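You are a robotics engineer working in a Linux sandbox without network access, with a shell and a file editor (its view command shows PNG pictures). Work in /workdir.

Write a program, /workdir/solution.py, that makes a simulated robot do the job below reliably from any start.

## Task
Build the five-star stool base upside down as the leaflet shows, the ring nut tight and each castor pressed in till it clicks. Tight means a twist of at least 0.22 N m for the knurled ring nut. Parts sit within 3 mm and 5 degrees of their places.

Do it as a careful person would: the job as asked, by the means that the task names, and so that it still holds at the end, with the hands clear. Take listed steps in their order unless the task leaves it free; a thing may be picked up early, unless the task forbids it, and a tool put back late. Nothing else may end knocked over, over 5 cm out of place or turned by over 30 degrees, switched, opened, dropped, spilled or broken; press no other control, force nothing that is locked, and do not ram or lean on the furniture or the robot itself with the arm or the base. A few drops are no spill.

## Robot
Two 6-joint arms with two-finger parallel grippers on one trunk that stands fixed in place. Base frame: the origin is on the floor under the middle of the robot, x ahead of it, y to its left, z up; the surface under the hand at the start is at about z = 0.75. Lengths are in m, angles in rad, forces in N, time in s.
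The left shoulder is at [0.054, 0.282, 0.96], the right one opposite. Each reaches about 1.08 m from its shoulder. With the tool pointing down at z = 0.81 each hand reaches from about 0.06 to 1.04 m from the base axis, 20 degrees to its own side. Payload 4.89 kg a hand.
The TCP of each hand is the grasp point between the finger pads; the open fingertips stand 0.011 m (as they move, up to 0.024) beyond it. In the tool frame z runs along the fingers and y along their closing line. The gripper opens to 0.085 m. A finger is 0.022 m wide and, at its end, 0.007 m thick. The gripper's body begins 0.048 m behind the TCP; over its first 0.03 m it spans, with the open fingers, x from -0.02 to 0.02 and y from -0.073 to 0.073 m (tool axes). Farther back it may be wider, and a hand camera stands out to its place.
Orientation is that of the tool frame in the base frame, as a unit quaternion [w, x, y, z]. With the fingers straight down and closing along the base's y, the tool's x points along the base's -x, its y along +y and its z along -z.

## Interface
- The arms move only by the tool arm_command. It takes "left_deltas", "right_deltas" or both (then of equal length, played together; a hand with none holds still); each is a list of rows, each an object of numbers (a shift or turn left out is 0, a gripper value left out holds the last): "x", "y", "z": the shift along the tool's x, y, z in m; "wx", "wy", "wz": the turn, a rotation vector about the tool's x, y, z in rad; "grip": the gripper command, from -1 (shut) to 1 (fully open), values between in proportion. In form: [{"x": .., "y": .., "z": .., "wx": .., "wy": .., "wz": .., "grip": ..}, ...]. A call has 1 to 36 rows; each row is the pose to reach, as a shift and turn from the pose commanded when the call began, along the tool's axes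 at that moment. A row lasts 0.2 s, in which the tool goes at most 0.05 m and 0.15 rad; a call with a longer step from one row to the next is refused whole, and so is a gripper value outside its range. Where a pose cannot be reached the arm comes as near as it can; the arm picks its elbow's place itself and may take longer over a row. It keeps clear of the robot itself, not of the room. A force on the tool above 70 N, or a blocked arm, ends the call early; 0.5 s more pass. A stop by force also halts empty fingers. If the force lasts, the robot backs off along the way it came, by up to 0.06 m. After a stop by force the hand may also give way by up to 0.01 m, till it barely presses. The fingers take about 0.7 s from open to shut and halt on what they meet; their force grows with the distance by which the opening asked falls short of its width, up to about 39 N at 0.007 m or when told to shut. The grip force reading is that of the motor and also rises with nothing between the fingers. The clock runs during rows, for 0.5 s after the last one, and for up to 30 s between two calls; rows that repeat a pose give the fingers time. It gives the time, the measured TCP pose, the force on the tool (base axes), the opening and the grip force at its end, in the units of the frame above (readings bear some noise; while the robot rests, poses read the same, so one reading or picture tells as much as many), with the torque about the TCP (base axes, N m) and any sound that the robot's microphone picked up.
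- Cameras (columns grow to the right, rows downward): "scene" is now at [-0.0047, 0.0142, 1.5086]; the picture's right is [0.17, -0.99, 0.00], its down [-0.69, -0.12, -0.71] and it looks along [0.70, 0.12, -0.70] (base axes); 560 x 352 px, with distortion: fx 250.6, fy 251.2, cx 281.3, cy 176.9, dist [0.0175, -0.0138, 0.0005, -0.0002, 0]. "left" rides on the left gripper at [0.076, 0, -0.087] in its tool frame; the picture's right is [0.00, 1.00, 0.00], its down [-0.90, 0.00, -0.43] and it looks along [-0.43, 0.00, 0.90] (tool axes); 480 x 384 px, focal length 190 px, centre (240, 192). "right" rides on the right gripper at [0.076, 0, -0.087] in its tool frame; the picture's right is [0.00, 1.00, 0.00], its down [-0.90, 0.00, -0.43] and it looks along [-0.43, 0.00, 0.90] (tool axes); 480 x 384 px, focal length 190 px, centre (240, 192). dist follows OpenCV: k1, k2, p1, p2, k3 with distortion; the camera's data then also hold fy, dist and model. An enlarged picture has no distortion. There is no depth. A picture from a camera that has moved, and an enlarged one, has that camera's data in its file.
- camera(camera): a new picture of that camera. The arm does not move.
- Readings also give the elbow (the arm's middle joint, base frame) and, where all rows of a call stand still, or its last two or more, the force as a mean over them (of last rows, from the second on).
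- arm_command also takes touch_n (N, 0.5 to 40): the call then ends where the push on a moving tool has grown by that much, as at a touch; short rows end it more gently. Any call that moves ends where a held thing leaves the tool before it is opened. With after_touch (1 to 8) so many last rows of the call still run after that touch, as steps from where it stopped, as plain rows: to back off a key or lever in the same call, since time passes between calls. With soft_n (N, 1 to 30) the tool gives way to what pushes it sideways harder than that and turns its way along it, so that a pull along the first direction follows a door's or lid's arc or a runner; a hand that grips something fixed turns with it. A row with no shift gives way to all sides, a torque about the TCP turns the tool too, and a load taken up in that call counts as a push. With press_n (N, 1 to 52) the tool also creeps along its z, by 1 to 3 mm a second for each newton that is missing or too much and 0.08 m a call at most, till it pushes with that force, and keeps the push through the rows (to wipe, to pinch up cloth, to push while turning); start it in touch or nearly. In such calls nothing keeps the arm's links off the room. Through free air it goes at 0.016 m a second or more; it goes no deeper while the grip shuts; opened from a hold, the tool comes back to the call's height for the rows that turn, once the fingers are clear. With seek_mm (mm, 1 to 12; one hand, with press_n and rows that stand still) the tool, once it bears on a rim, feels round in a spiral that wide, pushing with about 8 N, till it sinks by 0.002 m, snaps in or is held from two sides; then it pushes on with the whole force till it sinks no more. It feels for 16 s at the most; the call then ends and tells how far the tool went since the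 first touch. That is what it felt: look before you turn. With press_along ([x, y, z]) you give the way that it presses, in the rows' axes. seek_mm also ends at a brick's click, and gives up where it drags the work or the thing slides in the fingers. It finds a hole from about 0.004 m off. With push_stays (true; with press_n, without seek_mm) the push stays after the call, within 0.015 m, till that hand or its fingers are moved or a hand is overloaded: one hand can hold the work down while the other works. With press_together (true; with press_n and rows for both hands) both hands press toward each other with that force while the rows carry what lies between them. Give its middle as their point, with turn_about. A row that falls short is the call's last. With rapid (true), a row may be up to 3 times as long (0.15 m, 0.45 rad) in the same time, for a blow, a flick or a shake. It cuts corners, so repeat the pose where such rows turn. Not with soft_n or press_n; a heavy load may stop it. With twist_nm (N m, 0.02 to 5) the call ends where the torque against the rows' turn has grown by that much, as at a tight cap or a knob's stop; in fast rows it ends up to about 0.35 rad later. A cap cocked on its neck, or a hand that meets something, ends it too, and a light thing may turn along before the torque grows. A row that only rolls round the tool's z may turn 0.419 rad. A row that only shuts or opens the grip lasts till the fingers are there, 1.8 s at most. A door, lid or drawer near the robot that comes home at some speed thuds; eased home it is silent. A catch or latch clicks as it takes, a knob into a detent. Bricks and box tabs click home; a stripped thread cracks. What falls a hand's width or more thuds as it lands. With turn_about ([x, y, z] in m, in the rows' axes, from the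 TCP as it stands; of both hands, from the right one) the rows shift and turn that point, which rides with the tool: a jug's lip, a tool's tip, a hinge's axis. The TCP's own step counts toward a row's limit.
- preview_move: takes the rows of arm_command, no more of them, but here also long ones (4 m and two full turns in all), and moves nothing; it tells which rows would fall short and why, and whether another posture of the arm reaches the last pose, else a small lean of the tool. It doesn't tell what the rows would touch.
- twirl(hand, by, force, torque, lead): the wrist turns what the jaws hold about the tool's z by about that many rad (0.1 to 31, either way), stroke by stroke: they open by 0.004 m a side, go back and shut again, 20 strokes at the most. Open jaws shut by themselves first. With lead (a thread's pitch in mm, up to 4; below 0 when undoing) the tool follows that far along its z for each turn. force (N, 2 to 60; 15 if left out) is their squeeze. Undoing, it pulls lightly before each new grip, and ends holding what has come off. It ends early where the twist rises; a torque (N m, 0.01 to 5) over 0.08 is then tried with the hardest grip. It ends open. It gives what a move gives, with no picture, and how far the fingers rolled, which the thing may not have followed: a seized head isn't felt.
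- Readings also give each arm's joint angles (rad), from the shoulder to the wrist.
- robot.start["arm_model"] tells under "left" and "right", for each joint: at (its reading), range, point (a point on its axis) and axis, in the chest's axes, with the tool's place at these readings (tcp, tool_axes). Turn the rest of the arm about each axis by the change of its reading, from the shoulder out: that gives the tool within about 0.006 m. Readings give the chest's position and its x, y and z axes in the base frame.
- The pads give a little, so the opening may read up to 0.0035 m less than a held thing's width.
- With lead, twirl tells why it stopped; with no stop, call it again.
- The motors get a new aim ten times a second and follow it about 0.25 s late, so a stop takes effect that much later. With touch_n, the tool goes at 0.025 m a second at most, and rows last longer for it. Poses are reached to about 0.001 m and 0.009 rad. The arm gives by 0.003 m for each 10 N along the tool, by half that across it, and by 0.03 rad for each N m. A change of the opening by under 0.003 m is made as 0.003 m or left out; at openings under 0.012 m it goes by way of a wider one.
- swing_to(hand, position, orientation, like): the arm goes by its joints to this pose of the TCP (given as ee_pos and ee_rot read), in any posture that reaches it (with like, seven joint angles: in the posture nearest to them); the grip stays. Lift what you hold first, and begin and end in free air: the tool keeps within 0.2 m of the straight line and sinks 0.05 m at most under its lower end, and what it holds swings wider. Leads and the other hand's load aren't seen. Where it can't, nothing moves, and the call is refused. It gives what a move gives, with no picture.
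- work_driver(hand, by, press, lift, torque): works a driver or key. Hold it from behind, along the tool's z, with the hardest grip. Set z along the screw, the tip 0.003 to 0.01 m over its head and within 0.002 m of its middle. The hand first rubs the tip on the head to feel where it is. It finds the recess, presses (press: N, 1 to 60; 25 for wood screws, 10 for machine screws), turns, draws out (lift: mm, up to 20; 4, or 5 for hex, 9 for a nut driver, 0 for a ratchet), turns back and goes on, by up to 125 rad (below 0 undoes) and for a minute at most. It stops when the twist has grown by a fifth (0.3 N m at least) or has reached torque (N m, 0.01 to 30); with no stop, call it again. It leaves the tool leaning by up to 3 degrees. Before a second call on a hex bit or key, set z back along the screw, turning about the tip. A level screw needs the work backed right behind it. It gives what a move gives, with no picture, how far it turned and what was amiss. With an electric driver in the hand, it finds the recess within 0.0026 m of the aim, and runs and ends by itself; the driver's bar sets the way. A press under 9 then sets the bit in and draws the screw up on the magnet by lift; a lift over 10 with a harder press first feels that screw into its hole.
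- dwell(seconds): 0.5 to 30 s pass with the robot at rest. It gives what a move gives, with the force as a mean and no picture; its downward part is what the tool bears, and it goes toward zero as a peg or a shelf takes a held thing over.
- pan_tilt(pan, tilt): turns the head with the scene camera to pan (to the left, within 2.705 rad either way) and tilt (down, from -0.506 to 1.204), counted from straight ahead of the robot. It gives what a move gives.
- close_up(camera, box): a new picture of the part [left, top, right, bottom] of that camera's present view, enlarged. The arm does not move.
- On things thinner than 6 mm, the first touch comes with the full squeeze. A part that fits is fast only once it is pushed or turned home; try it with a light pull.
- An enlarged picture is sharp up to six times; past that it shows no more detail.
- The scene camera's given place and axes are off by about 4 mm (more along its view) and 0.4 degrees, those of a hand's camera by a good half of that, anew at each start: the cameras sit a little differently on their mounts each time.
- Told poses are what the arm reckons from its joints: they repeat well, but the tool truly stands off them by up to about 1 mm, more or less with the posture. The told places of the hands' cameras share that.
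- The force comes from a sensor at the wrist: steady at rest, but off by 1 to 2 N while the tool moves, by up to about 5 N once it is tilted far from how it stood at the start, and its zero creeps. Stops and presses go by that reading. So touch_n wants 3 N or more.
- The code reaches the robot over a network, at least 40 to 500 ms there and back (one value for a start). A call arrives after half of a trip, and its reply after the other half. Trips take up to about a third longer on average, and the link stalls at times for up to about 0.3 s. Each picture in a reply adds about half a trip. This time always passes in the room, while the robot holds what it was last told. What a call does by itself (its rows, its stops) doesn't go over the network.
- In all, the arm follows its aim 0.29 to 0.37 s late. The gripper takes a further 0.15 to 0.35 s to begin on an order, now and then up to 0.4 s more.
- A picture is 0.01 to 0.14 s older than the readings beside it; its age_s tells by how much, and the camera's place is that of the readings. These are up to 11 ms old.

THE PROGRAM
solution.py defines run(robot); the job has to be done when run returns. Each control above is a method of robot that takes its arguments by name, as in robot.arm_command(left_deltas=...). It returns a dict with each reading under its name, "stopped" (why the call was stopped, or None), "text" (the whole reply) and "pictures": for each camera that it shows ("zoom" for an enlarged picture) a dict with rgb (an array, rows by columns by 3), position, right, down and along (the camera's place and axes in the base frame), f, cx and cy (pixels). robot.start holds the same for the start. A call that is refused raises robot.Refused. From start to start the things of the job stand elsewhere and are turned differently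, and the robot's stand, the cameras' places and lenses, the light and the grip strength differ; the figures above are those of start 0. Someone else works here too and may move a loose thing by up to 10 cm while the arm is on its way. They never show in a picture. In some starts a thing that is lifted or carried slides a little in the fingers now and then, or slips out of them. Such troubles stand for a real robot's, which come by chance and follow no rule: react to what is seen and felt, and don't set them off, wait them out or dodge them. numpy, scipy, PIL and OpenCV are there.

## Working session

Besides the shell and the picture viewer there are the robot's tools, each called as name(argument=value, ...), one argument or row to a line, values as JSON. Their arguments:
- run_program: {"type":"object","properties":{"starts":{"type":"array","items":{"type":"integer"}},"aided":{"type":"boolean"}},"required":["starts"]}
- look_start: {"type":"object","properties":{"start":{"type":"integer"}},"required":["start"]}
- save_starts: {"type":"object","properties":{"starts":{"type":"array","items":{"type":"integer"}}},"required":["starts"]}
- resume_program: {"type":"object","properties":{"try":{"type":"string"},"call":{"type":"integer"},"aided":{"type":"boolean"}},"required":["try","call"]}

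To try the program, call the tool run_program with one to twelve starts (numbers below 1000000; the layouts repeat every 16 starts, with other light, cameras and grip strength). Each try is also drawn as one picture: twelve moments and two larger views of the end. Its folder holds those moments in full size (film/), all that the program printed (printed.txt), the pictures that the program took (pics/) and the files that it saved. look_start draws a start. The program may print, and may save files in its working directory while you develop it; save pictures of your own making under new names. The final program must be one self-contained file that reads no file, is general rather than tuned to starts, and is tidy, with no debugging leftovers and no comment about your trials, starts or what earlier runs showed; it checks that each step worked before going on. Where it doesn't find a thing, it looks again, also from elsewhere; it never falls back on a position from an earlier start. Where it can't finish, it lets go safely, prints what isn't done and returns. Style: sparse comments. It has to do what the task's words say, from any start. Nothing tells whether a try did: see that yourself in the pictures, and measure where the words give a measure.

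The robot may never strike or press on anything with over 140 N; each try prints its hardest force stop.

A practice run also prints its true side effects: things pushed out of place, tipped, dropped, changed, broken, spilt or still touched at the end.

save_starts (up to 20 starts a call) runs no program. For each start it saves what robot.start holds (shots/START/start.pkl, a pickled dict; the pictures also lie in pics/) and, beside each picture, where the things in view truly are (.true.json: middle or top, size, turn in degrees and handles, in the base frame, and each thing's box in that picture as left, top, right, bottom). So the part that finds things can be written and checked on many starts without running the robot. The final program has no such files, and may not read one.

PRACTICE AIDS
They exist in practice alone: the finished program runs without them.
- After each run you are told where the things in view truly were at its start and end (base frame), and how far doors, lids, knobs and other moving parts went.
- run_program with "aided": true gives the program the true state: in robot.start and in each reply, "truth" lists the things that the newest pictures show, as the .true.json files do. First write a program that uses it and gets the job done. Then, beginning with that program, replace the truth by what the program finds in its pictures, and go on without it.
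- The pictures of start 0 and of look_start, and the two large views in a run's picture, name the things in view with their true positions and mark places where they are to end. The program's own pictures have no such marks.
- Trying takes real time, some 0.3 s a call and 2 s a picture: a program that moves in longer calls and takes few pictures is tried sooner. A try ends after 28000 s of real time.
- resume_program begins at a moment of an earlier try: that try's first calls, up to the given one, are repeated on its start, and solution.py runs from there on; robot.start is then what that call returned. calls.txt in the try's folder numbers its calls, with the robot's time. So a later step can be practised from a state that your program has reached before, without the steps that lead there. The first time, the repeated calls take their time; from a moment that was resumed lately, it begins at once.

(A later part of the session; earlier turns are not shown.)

```bash
cd /workdir && sed -n 1,620p solution.py
```

```text
"""Builds the five-star stool base: hub, legs, plate, ring nut, sleeves, castors.

Parts are found and measured by fitting edge models to the hand cameras' pictures.
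Lengths are in mm, angles in rad, and poses are 4 x 4 matrices in the base frame.
"""
from collections import namedtuple
from functools import cached_property, reduce
from itertools import cycle, product

import cv2
import numpy as np
from numpy.linalg import inv, norm
from scipy.spatial.distance import cdist
from scipy.spatial.transform import Rotation

X, Y, Z = np.eye(3)
DEG = np.pi / 180
TABLE = 750.0
BOARD = 9.0


# ---------------------------------------------------------------- geometry

def shift(*offset):
    pose = np.eye(4)
    pose[:3, 3] = np.hstack(offset)
    return pose


def turn(vector):
    pose = np.eye(4)
    pose[:3, :3] = cv2.Rodrigues(np.array(vector, float))[0]
    return pose


def frame(x, y, z, origin):
    pose = np.eye(4)
    pose[:3] = np.column_stack([x, y, z, origin])
    return pose


def apply(pose, points):
    """Points carried by one pose or by each of a stack of poses."""
    moved = np.asarray(points) @ np.swapaxes(pose[..., :3, :3], -1, -2)
    return moved + (pose[..., None, :3, 3] if np.ndim(points) > 1 else pose[..., :3, 3])


def about(point, vector):
    return shift(point) @ turn(vector) @ shift(-np.asarray(point))


def rotvec(pose):
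    return Rotation.from_matrix(pose[:3, :3]).as_rotvec()


def unit(v):
    return v / (norm(v, axis=-1, keepdims=True) + 1e-12)


def bend(a, b):
    """The shortest turn from one direction to another."""
    return unit(np.cross(a, b)) * np.arccos(np.clip(a @ b, -1, 1))


def attitude_of(pose):
    return shift(-pose[:3, 3]) @ pose


def level(angle):
    return np.array([np.cos(angle), np.sin(angle), 0])


def tilt_of(pose):
    return np.arccos(np.clip(pose[..., 2, 2], -1, 1))


def spins(step, span=360):
    return [turn(Z * a * DEG) for a in np.arange(0, span, step)]


def leans(*angles):
    return [np.eye(4)] + [turn(level(a * DEG) * b * DEG) for b in angles for a in range(0, 360, 45)]


def around(point, radius):
    return point + radius * unit(np.array(list(product((-1.0, 0, 1), repeat=3))))


def disc(radius, step):
    side = np.arange(-(radius // step), radius // step + 1) * step
    x, y = np.meshgrid(side, side)
    return np.dstack([x, y, 0.0 * x])[np.hypot(x, y) <= radius]


# ---------------------------------------------------------------- part models

def slab(v, low, high):
    return np.abs(v - (low + high) / 2) - (high - low) / 2


def common(*distances):
    return reduce(np.maximum, distances)


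def joined(*distances):
    return reduce(np.minimum, distances)


def radial(x, y):
    return np.sqrt(x * x + y * y)


def ring(radius, z, x=0, y=0, arc=(0, 360), spacing=2.0):
    count = max(int((arc[1] - arc[0]) * DEG * radius / spacing), 20)
    a = np.linspace(*arc, count, endpoint=False) * DEG
    return np.column_stack([x + radius * np.cos(a), y + radius * np.sin(a), z + 0 * a,
                            -np.sin(a), np.cos(a), 0 * a])


def line(*corners, spacing=2.0):
    rows = []
    for p, q in zip(np.array(corners, float), np.array(corners[1:], float)):
        count = max(int(norm(q - p) / spacing), 2)
        part = (np.arange(count)[:, None] + 0.7) / (count + 0.4)
        rows.append(np.hstack([p + part * (q - p), np.tile(unit(q - p), (count, 1))]))
    return np.vstack(rows)


def placed(pose, edges):
    edges = np.vstack(edges)
    return np.hstack([apply(pose, edges[:, :3]), edges[:, 3:] @ pose[:3, :3].T])


def mirrored(*edges):
    return [*edges, placed(np.diag([1.0, -1, 1, 1]), edges)]


class Shape:
    """A rigid part: a distance function, sharp edges (point, tangent) or, seen from low down, a profile, and the
    blunt edges and round flanks that show in outline only. It lies on the flat in one of its rests, against
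    other things in one of its tumbles, and may be let go in one of its landings, each at a cost. Twins are turns
    after which it looks much the same, ups are the axes that may stand plumb. Its stroke is how far it goes into
    its seat; the fingers may leave it proud by so much."""
    RAY = np.cumsum(np.geomspace(0.8, 5, 48)).astype(np.float32)
    blunt = flanks = profile = twins = ()
    round, ups = False, (Z,)
    rests = yaws = (np.eye(4),)
    landings = [(np.eye(4), 0)]
    tumbles = [spin @ turn(Y * tilt * DEG) for tilt in range(0, 181, 20)
               for spin in spins(360 / (1 + int(17 * np.sin(tilt * DEG))))]
    grain, cover, stroke, proud = 3.0, 0.25, 0.0, 3.0

    def __init__(self):
        self.edges = np.vstack(self.edges)
        self.middle = np.array(self.middle, float)
        self.radius = norm(self.edges[:, :3] - self.middle, axis=1).max()
        _, first = np.unique(self.edges[:, :3] // 7, axis=0, return_index=True)
        self.hull = self.edges[first, :3]
        self.sketches = {}

    def hides(self, points, eye):
        points = points.astype(np.float32)
        ray = unit(eye.astype(np.float32) - points)
        steps = self.RAY[self.RAY < 1.5 * self.radius]
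        x, y, z = (points[:, k, None] + ray[:, k, None] * steps for k in range(3))
        return (self.solid(x, y, z) < -0.2).any(axis=1)

    def outline(self, eye):
        """The edges that show from a point given in the part's own frame."""
        edges = [*self.profile] if self.profile and unit(eye - self.middle)[2] < 0.4 else [self.edges]
        for edge in self.blunt:
            edges.append(edge[self.solid(*(edge[:, :3] + 1.5 * unit(edge[:, :3] - eye)).T) > -0.15])
        for pose, radius, low, high in self.flanks:
            x, y, _ = apply(inv(pose), eye)
            half = np.arccos(min(radius / (np.hypot(x, y) + 1e-9), 1))
            for side in (-half, half):
                foot = radius * level(np.arctan2(y, x) + side)
                edge = placed(pose, [line(foot + Z * low, foot + Z * high, spacing=1.2)])
                edges.append(edge[self.solid(*edge[:, :3].T) < 0.5])
        edges = np.vstack(edges)
        edges = edges[np.abs((unit(eye - edges[:, :3]) * edges[:, 3:]).sum(axis=1)) < 0.96]
        return edges[~self.hides(edges[:, :3], eye)]

    def sketch(self, eye):
        """A thinned outline, shared between nearby viewpoints."""
        offset = eye - self.middle
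        key = (*np.round(unit(offset) * 6).astype(int), round(2 * np.log(norm(offset))))
        if key not in self.sketches:
            edges = self.outline(eye)
            edges = edges if len(edges) > 20 else self.edges
            self.sketches[key] = edges[np.linspace(0, len(edges) - 1, 110).astype(int)]
        return self.sketches[key]

    def distance(self, pose, points):
        local = (points - pose[:3, 3]) @ pose[:3, :3]
        return self.solid(local[..., 0], local[..., 1], local[..., 2])

    def bottom(self, pose):
        return apply(pose, self.edges[:, :3])[:, 2].min()


class Hub(Shape):
    name, colours, middle, yaws = 'hub', ('dark',), (0, 0, 36), spins(6, 72)
    edges = [placed(spin, mirrored(
        line((27.24, 0, 36), (27.24, 11.4, 36), (39.1, 11.4, 36), (39.1, 6.5, 36),
             (52.36, 6.5, 36), (52.36, 30.3, 36), (48.69, 35.37, 36)),
        line((52.36, 0, 1.6), (52.36, 30.3, 1.6), (48.69, 35.37, 1.6), spacing=3),
        line((52.36, 6.5, 6), (52.36, 6.5, 35), spacing=4))) for spin in spins(72)]
    edges += [ring(18.67, 65.8)]

    @staticmethod
    def solid(x, y, z):
        r = radial(x, y)
        a = np.abs((np.arctan2(y, x) + 36 * DEG) % (72 * DEG) - 36 * DEG)
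        u, v = r * np.cos(a), r * np.sin(a)
        body = common(u - 52.36, r * np.cos(a - 36 * DEG) - 60.18, slab(z, 0, 36))
        slot = common(4 - z, 27.24 - u, joined(v - 6.5, common(u - 39.1, v - 11.4)))
        return joined(common(body, -slot), common(r - 22.4, r + z - 86, slab(z, 0, 65.8)))


class Leg(Shape):
    """Its frame is the hub's when it sits in the first slot."""
    name, colours, middle, yaws = 'leg', ('dark', 'light'), (118, 0, 28), spins(4)
    flanks = [(shift(193, 0, 0), 15.25, 4, 32)]
    tumbles = ([turn(X * roll * DEG) for roll in (0, -25, 25, -90, 90, 180)]
               + [turn(Y * pitch * DEG) for pitch in (-16, -8, 8, 16)])
    landings = [(turn(X * roll * DEG), abs(roll) / 12) for roll in (0, 31, -31, 128, -128)]
    grain, stroke, ups = 4.0, 33.5, (Z, Y, -Y, -Z)

    def __init__(self):
        def rim(x, inset=0.0, drop=0.0):
            return x, self.half_width(x) - inset, self.height(x) - drop

        half = [line((27.7, 0, 36), (27.7, 10.95, 36), (38.7, 10.95, 36), (38.7, 6.05, 36),
                     (53.2, 6.05, 36), rim(53.2), spacing=1.2),
                line(rim(53.2, drop=1), rim(177, drop=1), spacing=4),
                line((27.7, 10.95, 9), (27.7, 10.95, 36), spacing=3),
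                line((53.2, 14.6, 33), (53.2, 14.6, 0), (177, 9.5, 0), spacing=8)]
        for near in 59.56 + 28.69 * np.arange(4):
            a, b = rim(near, 2.67), rim(near + 24.54, 2.67)
            half.append(line((a[0], 0, a[2]), a, b, (b[0], 0, b[2]), spacing=2.5))
        self.edges = mirrored(*half) + [ring(15.35, 33.8, 193, spacing=1.2), ring(8.0, 33.3, 193)]
        self.profile = [ring(15.3, z, 193, spacing=1.5) for z in (1.2, 33.8)] + mirrored(
            *half[:2],
            line((27.7, 10.95, 36), (27.7, 10.95, 6), (38.7, 10.95, 6), (38.7, 10.95, 36), spacing=1.5),
            line((53.2, 0, 0), (53.2, 14.6, 1), (53.2, 14.6, 33), spacing=1.5),
            line((53.2, 14.6, 1), (181, 9.3, 1), spacing=3))
        super().__init__()

    @staticmethod
    def half_width(x):
        return 14.64 - 0.04167 * (x - 53)

    @staticmethod
    def height(x):
        return 35.9 - 0.0913 * (x - 53)

    def solid(self, x, y, z):
        v = np.abs(y)
        tee = joined(common(slab(x, 27.7, 38.7), v - 10.95), common(slab(x, 30, 56), v - 6.05))
        beam = common(slab(x, 53.2, 181), v - self.half_width(x), z - self.height(x) + 1, -z)
        boss = common(slab(radial(x - 193, y), 8.3, 15.25), slab(z, 0, 33.8))
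        return joined(common(tee, slab(z, 5, 36)), beam, boss)


class Plate(Shape):
    name, colours, middle, round = 'retaining plate', ('light', 'wood'), (0, 0, 10), True
    stroke = 30.0
    edges = [ring(48.45, 4.2), ring(48.45, 0, spacing=6), ring(27.7, 16), ring(22.86, 16),
             ring(22.86, 1.4)]

    @staticmethod
    def solid(x, y, z):
        r = radial(x, y)
        return joined(common(slab(r, 22.86, 48.45), slab(z, 0, 4.2)),
                      common(slab(r, 22.86, 27.7), slab(z, 0, 16)))


class Nut(Shape):
    name, colours, middle, round = 'ring nut', ('red',), (0, 0, 8), True
    stroke, proud = 14.0, 10.5
    edges = [ring(28.17, 15.4), ring(22.6, 15.4), ring(22.6, 1.5), ring(28.17, 0.5, spacing=4)]

    @staticmethod
    def solid(x, y, z):
        return common(slab(radial(x, y), 22.6, 28.17), slab(z, 0, 15.4))


class Sleeve(Shape):
    name, colours, middle, round = 'sleeve', ('light',), (0, 0, 15), True
    rests = [np.eye(4)] + [spin @ turn(Y * 80 * DEG) for spin in spins(15)] + [turn(Y * np.pi)]
    landings = [*zip(rests, (0, 5)), *((turn(Y * 108 * DEG) @ spin, 12) for spin in spins(30, 180))]
    edges = [ring(11.5, 23.5, spacing=1.2), ring(11.5, 20, spacing=1.5), ring(5.7, 22.6, spacing=1.2),
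             ring(7.7, 0.6, spacing=0.8), ring(5.7, 0.3, spacing=1.2)]
    flanks = [(np.eye(4), 8.0, 2.5, 20)]
    grain, stroke, proud, ups = 2.0, 20.0, 10.5, (Z, -Z)

    @staticmethod
    def solid(x, y, z):
        r = radial(x, y)
        outer = joined(common(r - 8, r - z - 7.1, slab(z, 0, 23)), common(r - 11.5, slab(z, 20, 23.5)))
        return common(outer, 5.7 + np.maximum(z - 22.6, 0) - r)


class Castor(Shape):
    """Its origin is the stem's tip; the stem runs along z and the wheels trail along x."""
    name, colours, middle, yaws = 'castor', ('dark',), (16, 0, 58.1), spins(12)
    stroke, proud, ups = 19.1, 8.0, (Y, -Y, Z)
    AXLE = frame(Z, -X, -Y, middle)
    rests = [turn(X * 90 * DEG), turn(X * -90 * DEG), turn(Y * 108 * DEG), turn(Y * -73 * DEG)]
    landings = [*zip(rests, (0, 0.7, 1.4, 2.1)), (turn(Y * -100 * DEG), 12)]
    tumbles = [*map(inv, Shape.tumbles)]
    twins = [turn(Y * a * DEG) @ flip for a in range(0, 360, 4) for flip in spins(180)]
    edges = mirrored(placed(AXLE, [
        ring(15.86, 24.5, spacing=3), ring(20.86, 24.5), ring(23.4, 6.86), ring(29.3, 21.1, arc=(98, 256)),
        line((-4, 29, 0), (-4, 29, 21), spacing=1.5), line((-7.1, -28.4, 0), (-7.1, -28.4, 21), spacing=1.5),
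        line((-3.6, 26, 0), (-3.6, 26, 21)), line((-6.4, -25.4, 0), (-6.4, -25.4, 21))]))
    edges += [ring(4.2, 0), ring(9, 19.1), ring(9, 21.6)]
    blunt = mirrored(placed(AXLE, [ring(23.44, 24.5), ring(24.88, 23.05), ring(24.88, 8.3)]))
    blunt += [ring(5.4, 1.2, spacing=0.8)]
    flanks = [(AXLE, 24.9, 9, 22), (AXLE, 24.9, -22, -9), (AXLE, 29.3, -21, 21),
              (np.eye(4), 5.45, 2, 18), (np.eye(4), 9.15, 22, 32)]

    @staticmethod
    def solid(x, y, z):
        r, q, v = radial(x - 16, z - 58.1), radial(x, y), np.abs(y)
        wheels = common(r - 24.88, slab(v, 6.86, 24.5), (r + np.abs(v - 15.68) - 32.25) * 0.7)
        hood = common(slab(r, 26.2, 29.3), v - 21.1, z + 0.054 * x - 53.4)
        stem = joined(common(q - 5.4, q - z - 4.2, slab(z, 0, 30)), common(q - 9, slab(z, 19.1, 42)))
        return joined(wheels, hood, stem, common(r - 20, v - 7))


class Board(Shape):
    """A plywood board with round posts, each given as x, y, radius and height."""
    colours, middle, grain = ('wood',), (0, 0, BOARD), 6.0
    yaws = [turn(Z * a * DEG) for a in range(-40, 41, 2)]

    def __init__(self, name, length, posts):
        self.name, self.half, self.posts = name, (length / 2, 107.3), posts
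        a, b = self.half
        self.edges = mirrored(line((a, 0, BOARD), (a, b, BOARD), (-a, b, BOARD), (-a, 0, BOARD), spacing=5))
        self.edges += [ring(radius, height, x, y)[::2] for x, y, radius, height in posts if radius > 10]
        super().__init__()

    def solid(self, x, y, z):
        posts = [common(radial(x - a, y - b) - radius, z - height) for a, b, radius, height in self.posts]
        return joined(common(np.abs(x) - self.half[0], np.abs(y) - self.half[1], z - BOARD), *posts)

    def bottom(self, pose):
        return pose[2, 3]


class Leaflet(Shape):
    name, colours, middle, yaws = 'leaflet', ('light',), (10, 0, 17), Board.yaws
    grain, cover = 8.0, -1.0
    edges = mirrored(line((0, 0, 0), (0, 212, 0), (60, 212, 104), spacing=6))

    @staticmethod
    def solid(x, y, z):
        return common(slab(x, 0, 191), np.abs(y) - 212, z - 262, 0.5 * z - 0.866 * x)


HUB, LEG, PLATE, NUT, SLEEVE, CASTOR, LEAFLET = Hub(), Leg(), Plate(), Nut(), Sleeve(), Castor(), Leaflet()
KIT = {HUB: 1, LEG: 5, PLATE: 1, NUT: 1, SLEEVE: 5, CASTOR: 5}
SEATS = {
    HUB: (None, []),
    LEG: (HUB, spins(72)),
    PLATE: (HUB, [shift(Z * 36)]),
    NUT: (PLATE, [shift(Z * 16)]),
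    SLEEVE: (LEG, [shift(193, 0, 13.8)]),
    CASTOR: (SLEEVE, [shift(Z * 4.4)]),
}
HOLDERS = [(-149.5 + 70 * k, 20 if k % 2 else -51.5, 11.5, 27.0) for k in range(5)]
LEG_BOARD = Board('leg board', 410, [(151, 41, 11.5, 19.0)])
CASTOR_BOARD = Board('castor board', 369, HOLDERS + [(-149 + 67.5 * k, 76.5, 5, 17.0) for k in range(5)])



# ---------------------------------------------------------------- vision

Match = namedtuple('Match', 'pose score weight', defaults=(None, 0.0, 0.0))
CHROMA = {'green': (-0.17, -0.11), 'wood': (0.1, -0.25), 'grey': (0.0, 0.0), 'red': (0.6, -0.08),
          'orange': (0.38, -0.45), 'blue': (-0.18, 0.28)}
FREE = (20, 20, 20, 0.3, 0.3, 0.3)
NEAR = (20, 20, 2.5, 0.3, 0.3, 0.3)
LEVEL = (20, 20, 2.5, 0.0002, 0.0002, 0.3)
FLAT = (20, 20, 0.3, 0.0002, 0.0002, 0.3)
STEADY = (0.6, 0.6, 0.3, 0.0002, 0.0002, 0.3)
BINS = 12


class View:
    """One picture of a hand's camera."""

    def __init__(self, picture, hand):
        self.rgb, self.f, self.hand = np.asarray(picture['rgb'], np.float32), picture['f'], hand
        self.centre = np.array([picture['cx'], picture['cy']]) - 0.5
        self.size = np.array(self.rgb.shape[1::-1])
        self.told = camera_pose(picture)
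        self.screens = []
        self.maps = {}

    @property
    def pose(self):
        return self.told @ self.hand.mount

    @property
    def eye(self):
        return self.pose[:3, 3]

    def project(self, points):
        pose = self.pose
        local = (points - pose[:3, 3]) @ pose[:3, :3]
        return local[..., :2] / np.maximum(local[..., 2:], 1) * self.f + self.centre

    def ground(self, pixels, height):
        rays = np.column_stack([(pixels - self.centre) / self.f, np.ones(len(pixels))]) @ self.pose[:3, :3].T
        return self.eye + rays * (height - self.eye[2]) / np.minimum(rays[:, 2:], -0.01)

    def inset(self, points):
        pixels = self.project(points)
        return np.minimum(pixels, self.size - 1 - pixels).min(axis=-1)

    def scale(self, points):
        return self.f / np.maximum((points - self.eye) @ self.pose[:3, 2], 1)

    def merit(self, points, shape):
        """How well a part at these places shows: large, and not cut off."""
        whole = self.inset(points) / self.scale(points) / min(0.85 * shape.radius, 80)
        return self.f / norm(points - self.eye, axis=-1) ** 2 * np.clip(whole, 0, 1) ** 4

    def screened(self, points):
        """Which points lie behind the fingers or another known thing."""
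        hidden = np.zeros(len(points), bool)
        rays = unit(self.eye - points)
        for shape, pose in self.screens:
            offset = apply(pose, shape.middle) - points
            along = (offset * rays).sum(axis=1)
            near = (norm(offset - rays * along[:, None], axis=1) < shape.radius) & (along > -shape.radius)
            if near.any():
                steps = np.maximum(along[near, None] + np.arange(-shape.radius, shape.radius, 3), 2.5)
                probes = points[near, None] + rays[near, None] * steps[..., None]
                hidden[near] |= (shape.distance(pose, probes) < np.minimum(steps / 10 - 0.5, 0.7)).any(axis=1)
        return hidden

    @cached_property
    def gradient(self):
        soft = cv2.GaussianBlur(np.sqrt(self.rgb + 4) * 16, (0, 0), 0.8)
        return cv2.Sobel(soft, -1, 1, 0) / 8, cv2.Sobel(soft, -1, 0, 1) / 8

    @cached_property
    def noise(self):
        return max(2.5, 3.2 * np.percentile(norm(np.dstack(self.gradient), axis=2), 25))

    @cached_property
    def tones(self):
        soft = np.log(cv2.GaussianBlur(self.rgb, (0, 0), 1.0) + 6)
        return soft[..., 1], soft[..., ::2] - soft[..., 1:2]

    def cast(self):
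        """The camera's colour cast, from the green of the bench."""
        chroma = self.tones[1].reshape(-1, 2)
        greenness = np.minimum(-chroma[:, 0], -chroma[:, 1])
        return np.median(chroma[greenness > np.percentile(greenness, 82)], axis=0) - CHROMA['green']

    @cached_property
    def colours(self):
        light, chroma = self.tones
        kind = norm(chroma[..., None, :] - self.hand.cast - np.float32([*CHROMA.values()]), axis=3).argmin(axis=2)
        masks = {name: kind == k for k, name in enumerate(CHROMA)}
        bench = kind < 2
        light = light - np.median((light - 0.15 * kind)[bench] if bench.any() else light)
        masks['dark'], masks['light'] = masks['grey'] & (light < 0.05), masks['grey'] & (light > -0.1)
        return masks

    def silhouette(self, points):
        hull = cv2.convexHull(np.int32(self.project(points)))
        return cv2.fillConvexPoly(np.zeros(self.rgb.shape[:2], np.uint8), hull, 1) > 0

    def tinted(self, shape):
        return np.any([self.colours[colour] for colour in shape.colours], axis=0)

    def share(self, shape, points, within=True, width=None):
        """How much of a patch round each point has the part's colours."""
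        side = int((width or min(2 * shape.radius, 56)) * self.scale(points.mean(axis=0))) | 1
        u, v = np.clip(np.rint(self.project(points)), 0, self.size - 1).astype(int).T
        return cv2.blur(np.float32(self.tinted(shape) & within), (min(side, 999),) * 2)[v, u]

    def contrast(self, shape, pose):
        """How much more of its colours the part shows than its surroundings do."""
        inside = self.silhouette(apply(pose, shape.edges[:, :3]))
        outside = self.silhouette(around(apply(pose, shape.middle), shape.radius + 6)) & ~inside
        inner, outer = (self.tinted(shape)[part].sum() / (part.sum() + 1) for part in (inside, outside))
        return inner - outer

    def nearness(self, blur):
        """For each edge direction, how near each pixel is to such an edge; -1 beyond the picture."""
        blur = 1.4 ** round(np.log(max(blur, 1)) / np.log(1.4))
        if blur not in self.maps:
            gx, gy = self.gradient
            strongest = (gx * gx + gy * gy).argmax(axis=2)[..., None]
            gx, gy = (np.take_along_axis(g, strongest, 2)[..., 0] for g in (gx, gy))
            found = cv2.Canny(np.int16(gx * 50), np.int16(gy * 50), 30 * self.noise, 50 * self.noise,
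                              L2gradient=True) > 0
            angle = np.arctan2(gy, gx) / np.pi * BINS
            maps = []
            for k in range(BINS):
                alike = found & (np.abs((angle - k + BINS / 2) % BINS - BINS / 2) < 1.3)
                near = np.exp(-0.5 * (cv2.distanceTransform(np.uint8(~alike), cv2.DIST_L2, 3).clip(0, 99) / blur) ** 2)
                maps.append(np.pad(np.int8(near * 100), 1, constant_values=-1))
            self.maps[blur] = np.array(maps)
        return self.maps[blur]

    def edges_near(self, pixels, normals, reach):
        """The offset along each normal to the likeliest edge, and whether there is one."""
        steps = np.linspace(-reach, reach, 2 * int(min(4 * reach, 24)) + 1)
        probes = (pixels[:, None] + normals[:, None] * steps[:, None]).astype(np.float32)
        gx, gy = (cv2.remap(g, probes, None, cv2.INTER_CUBIC) for g in self.gradient)
        nx, ny = normals.T[..., None, None]
        across, along = norm(gx * nx + gy * ny, axis=2), norm(gy * nx - gx * ny, axis=2)
        peak = (across > self.noise) & (along < 0.5 * across)
        peak[:, 1:-1] &= (across[:, 1:-1] >= across[:, :-2]) & (across[:, 1:-1] > across[:, 2:])
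        peak[:, [0, -1]] = False
        merit = peak * np.sqrt(across) * np.exp(-(steps / reach) ** 2)
        return steps[merit.argmax(axis=1)], peak.any(axis=1)

    def visible(self, shape, pose):
        edges = shape.outline(apply(inv(pose), self.eye))
        edges = edges[self.inset(apply(pose, edges[:, :3])) > 3]
        return edges[~self.screened(apply(pose, edges[:, :3]))]

    def trace(self, pose, edges):
        points = apply(pose, edges[:, :3])
        pixels = self.project(points)
        tangents = unit(self.project(points + 0.1 * edges[:, 3:] @ pose[:3, :3].T) - pixels)
        return points, pixels, tangents[:, ::-1] * (-1, 1)


def camera_pose(picture):
    axes = np.column_stack([picture[k] for k in ('right', 'down', 'along')])
    return frame(*Rotation.from_matrix(axes).as_matrix().T, np.array(picture['position']) * 1000)


def best_views(views, shape, pose):
    """The view that shows the part best, and that camera's more enlarged ones that show its middle."""
    middle = apply(pose, shape.middle)
    best = max(views, key=lambda view: view.merit(middle, shape))
    return [best] + [view for view in views if view.hand is best.hand and view.f > 1.5 * best.f and view.inset(middle) > 0]


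def support(shape, pose, views):
    """The score is the share of the outline that the pictures confirm; the weight also grows with its length."""
    hits, length = [np.zeros(3)], 0
    for view in views:
        edges = view.visible(shape, pose)
        if len(edges):
            points, pixels, normals = view.trace(pose, edges)
            scale = view.scale(points.mean(axis=0))
            offsets, found = view.edges_near(pixels, normals, max(1.3, 0.55 * scale))
            spots = (pixels + normals * offsets[:, None])[found] / scale
            length += (1 / np.maximum(1 - cdist(spots, spots), 0).sum(axis=1)).sum()
            hits.append(found)
    score = np.hstack(hits).mean()
    return Match(pose, score, length * score ** 1.3)


def misfit(view, pose, edges, pivot, reach):
    """Edge errors in pixels, and their slopes by a move of the part and by one of the camera."""
    points, pixels, normals = view.trace(pose, edges)
    reach = max(reach * view.scale(pivot), 1.8)
    offsets, found = view.edges_near(pixels, normals, reach)
    axes = view.pose[:3, :3]
    local = (points - view.eye) @ axes
    slope = np.column_stack([normals, -(normals * local[:, :2]).sum(axis=1) / local[:, 2]]) * view.f / local[:, 2:]
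    by_part = np.hstack([slope @ axes.T, np.cross(points - pivot, slope @ axes.T)])
    by_camera = -np.hstack([slope, np.cross(local, slope)])
    return np.column_stack([offsets, 0 * offsets + 0.22 * reach, by_part, by_camera])[found]


def solve(rows, spread, drift):
    """A robust least-squares step, held to a prior of that spread from which it has drifted so far."""
    offsets, widths, slopes = rows[:, 0], rows[:, 1], rows[:, 2:2 + len(spread)]
    stiffness = (1.5 / np.array(spread)) ** 2
    step = np.zeros(len(spread))
    for power in (0.5, 1, 1, 1, 2, 2):
        weights = (1 + ((offsets - slopes @ step) / widths) ** 2) ** -power
        step = np.linalg.solve(slopes.T @ (slopes * weights[:, None]) + np.diag(stiffness),
                               slopes.T @ (weights * offsets) - stiffness * drift)
    return step


def fit(shape, pose, views, spread=FREE, reaches=(3, 2.5, 2, 1.5, 1, 1, 0.6, 0.5)):
    drift = np.zeros(6)
    for k, reach in enumerate(reaches):
        if k % 3 == 0:
            seen = [(view, view.visible(shape, pose)) for view in views]
        pivot = apply(pose, shape.middle)
        rows = [misfit(view, pose, edges, pivot, reach) for view, edges in seen if len(edges)]
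        if not rows:
            return Match(pose)
        step = solve(np.vstack(rows), spread, drift)
        drift += step
        pose = shift(step[:3]) @ about(pivot, step[3:]) @ pose
    return support(shape, pose, views)


def fit_mount(shape, poses, views):
    """Corrects the mount of the camera, so that the poses of one part in these views agree."""
    hand, pose = views[0].hand, poses[0]
    for reach, tolerance in (0.6, 100), (1, 1), (0.6, 1), (0.5, 1):
        pivot, rows = apply(pose, shape.middle), []
        for own, view in zip(poses, views):
            rows.append(misfit(view, own, view.visible(shape, own), pivot, reach))
            rows[-1][:, 0] += rows[-1][:, 2:8] @ np.r_[apply(own, shape.middle) - pivot, rotvec(own @ inv(pose))]
            rows[-1][:, 1] *= tolerance
        drift = np.r_[np.zeros(6), hand.mount[:3, 3], rotvec(hand.mount)]
        step = solve(np.vstack(rows), FREE + (2.5, 2.5, 5, 0.005, 0.005, 0.005), drift)
        pose = shift(step[:3]) @ about(pivot, step[3:6]) @ pose
        poses = [pose] * len(views)
        hand.mount = hand.mount @ shift(step[6:9]) @ turn(step[9:])
```

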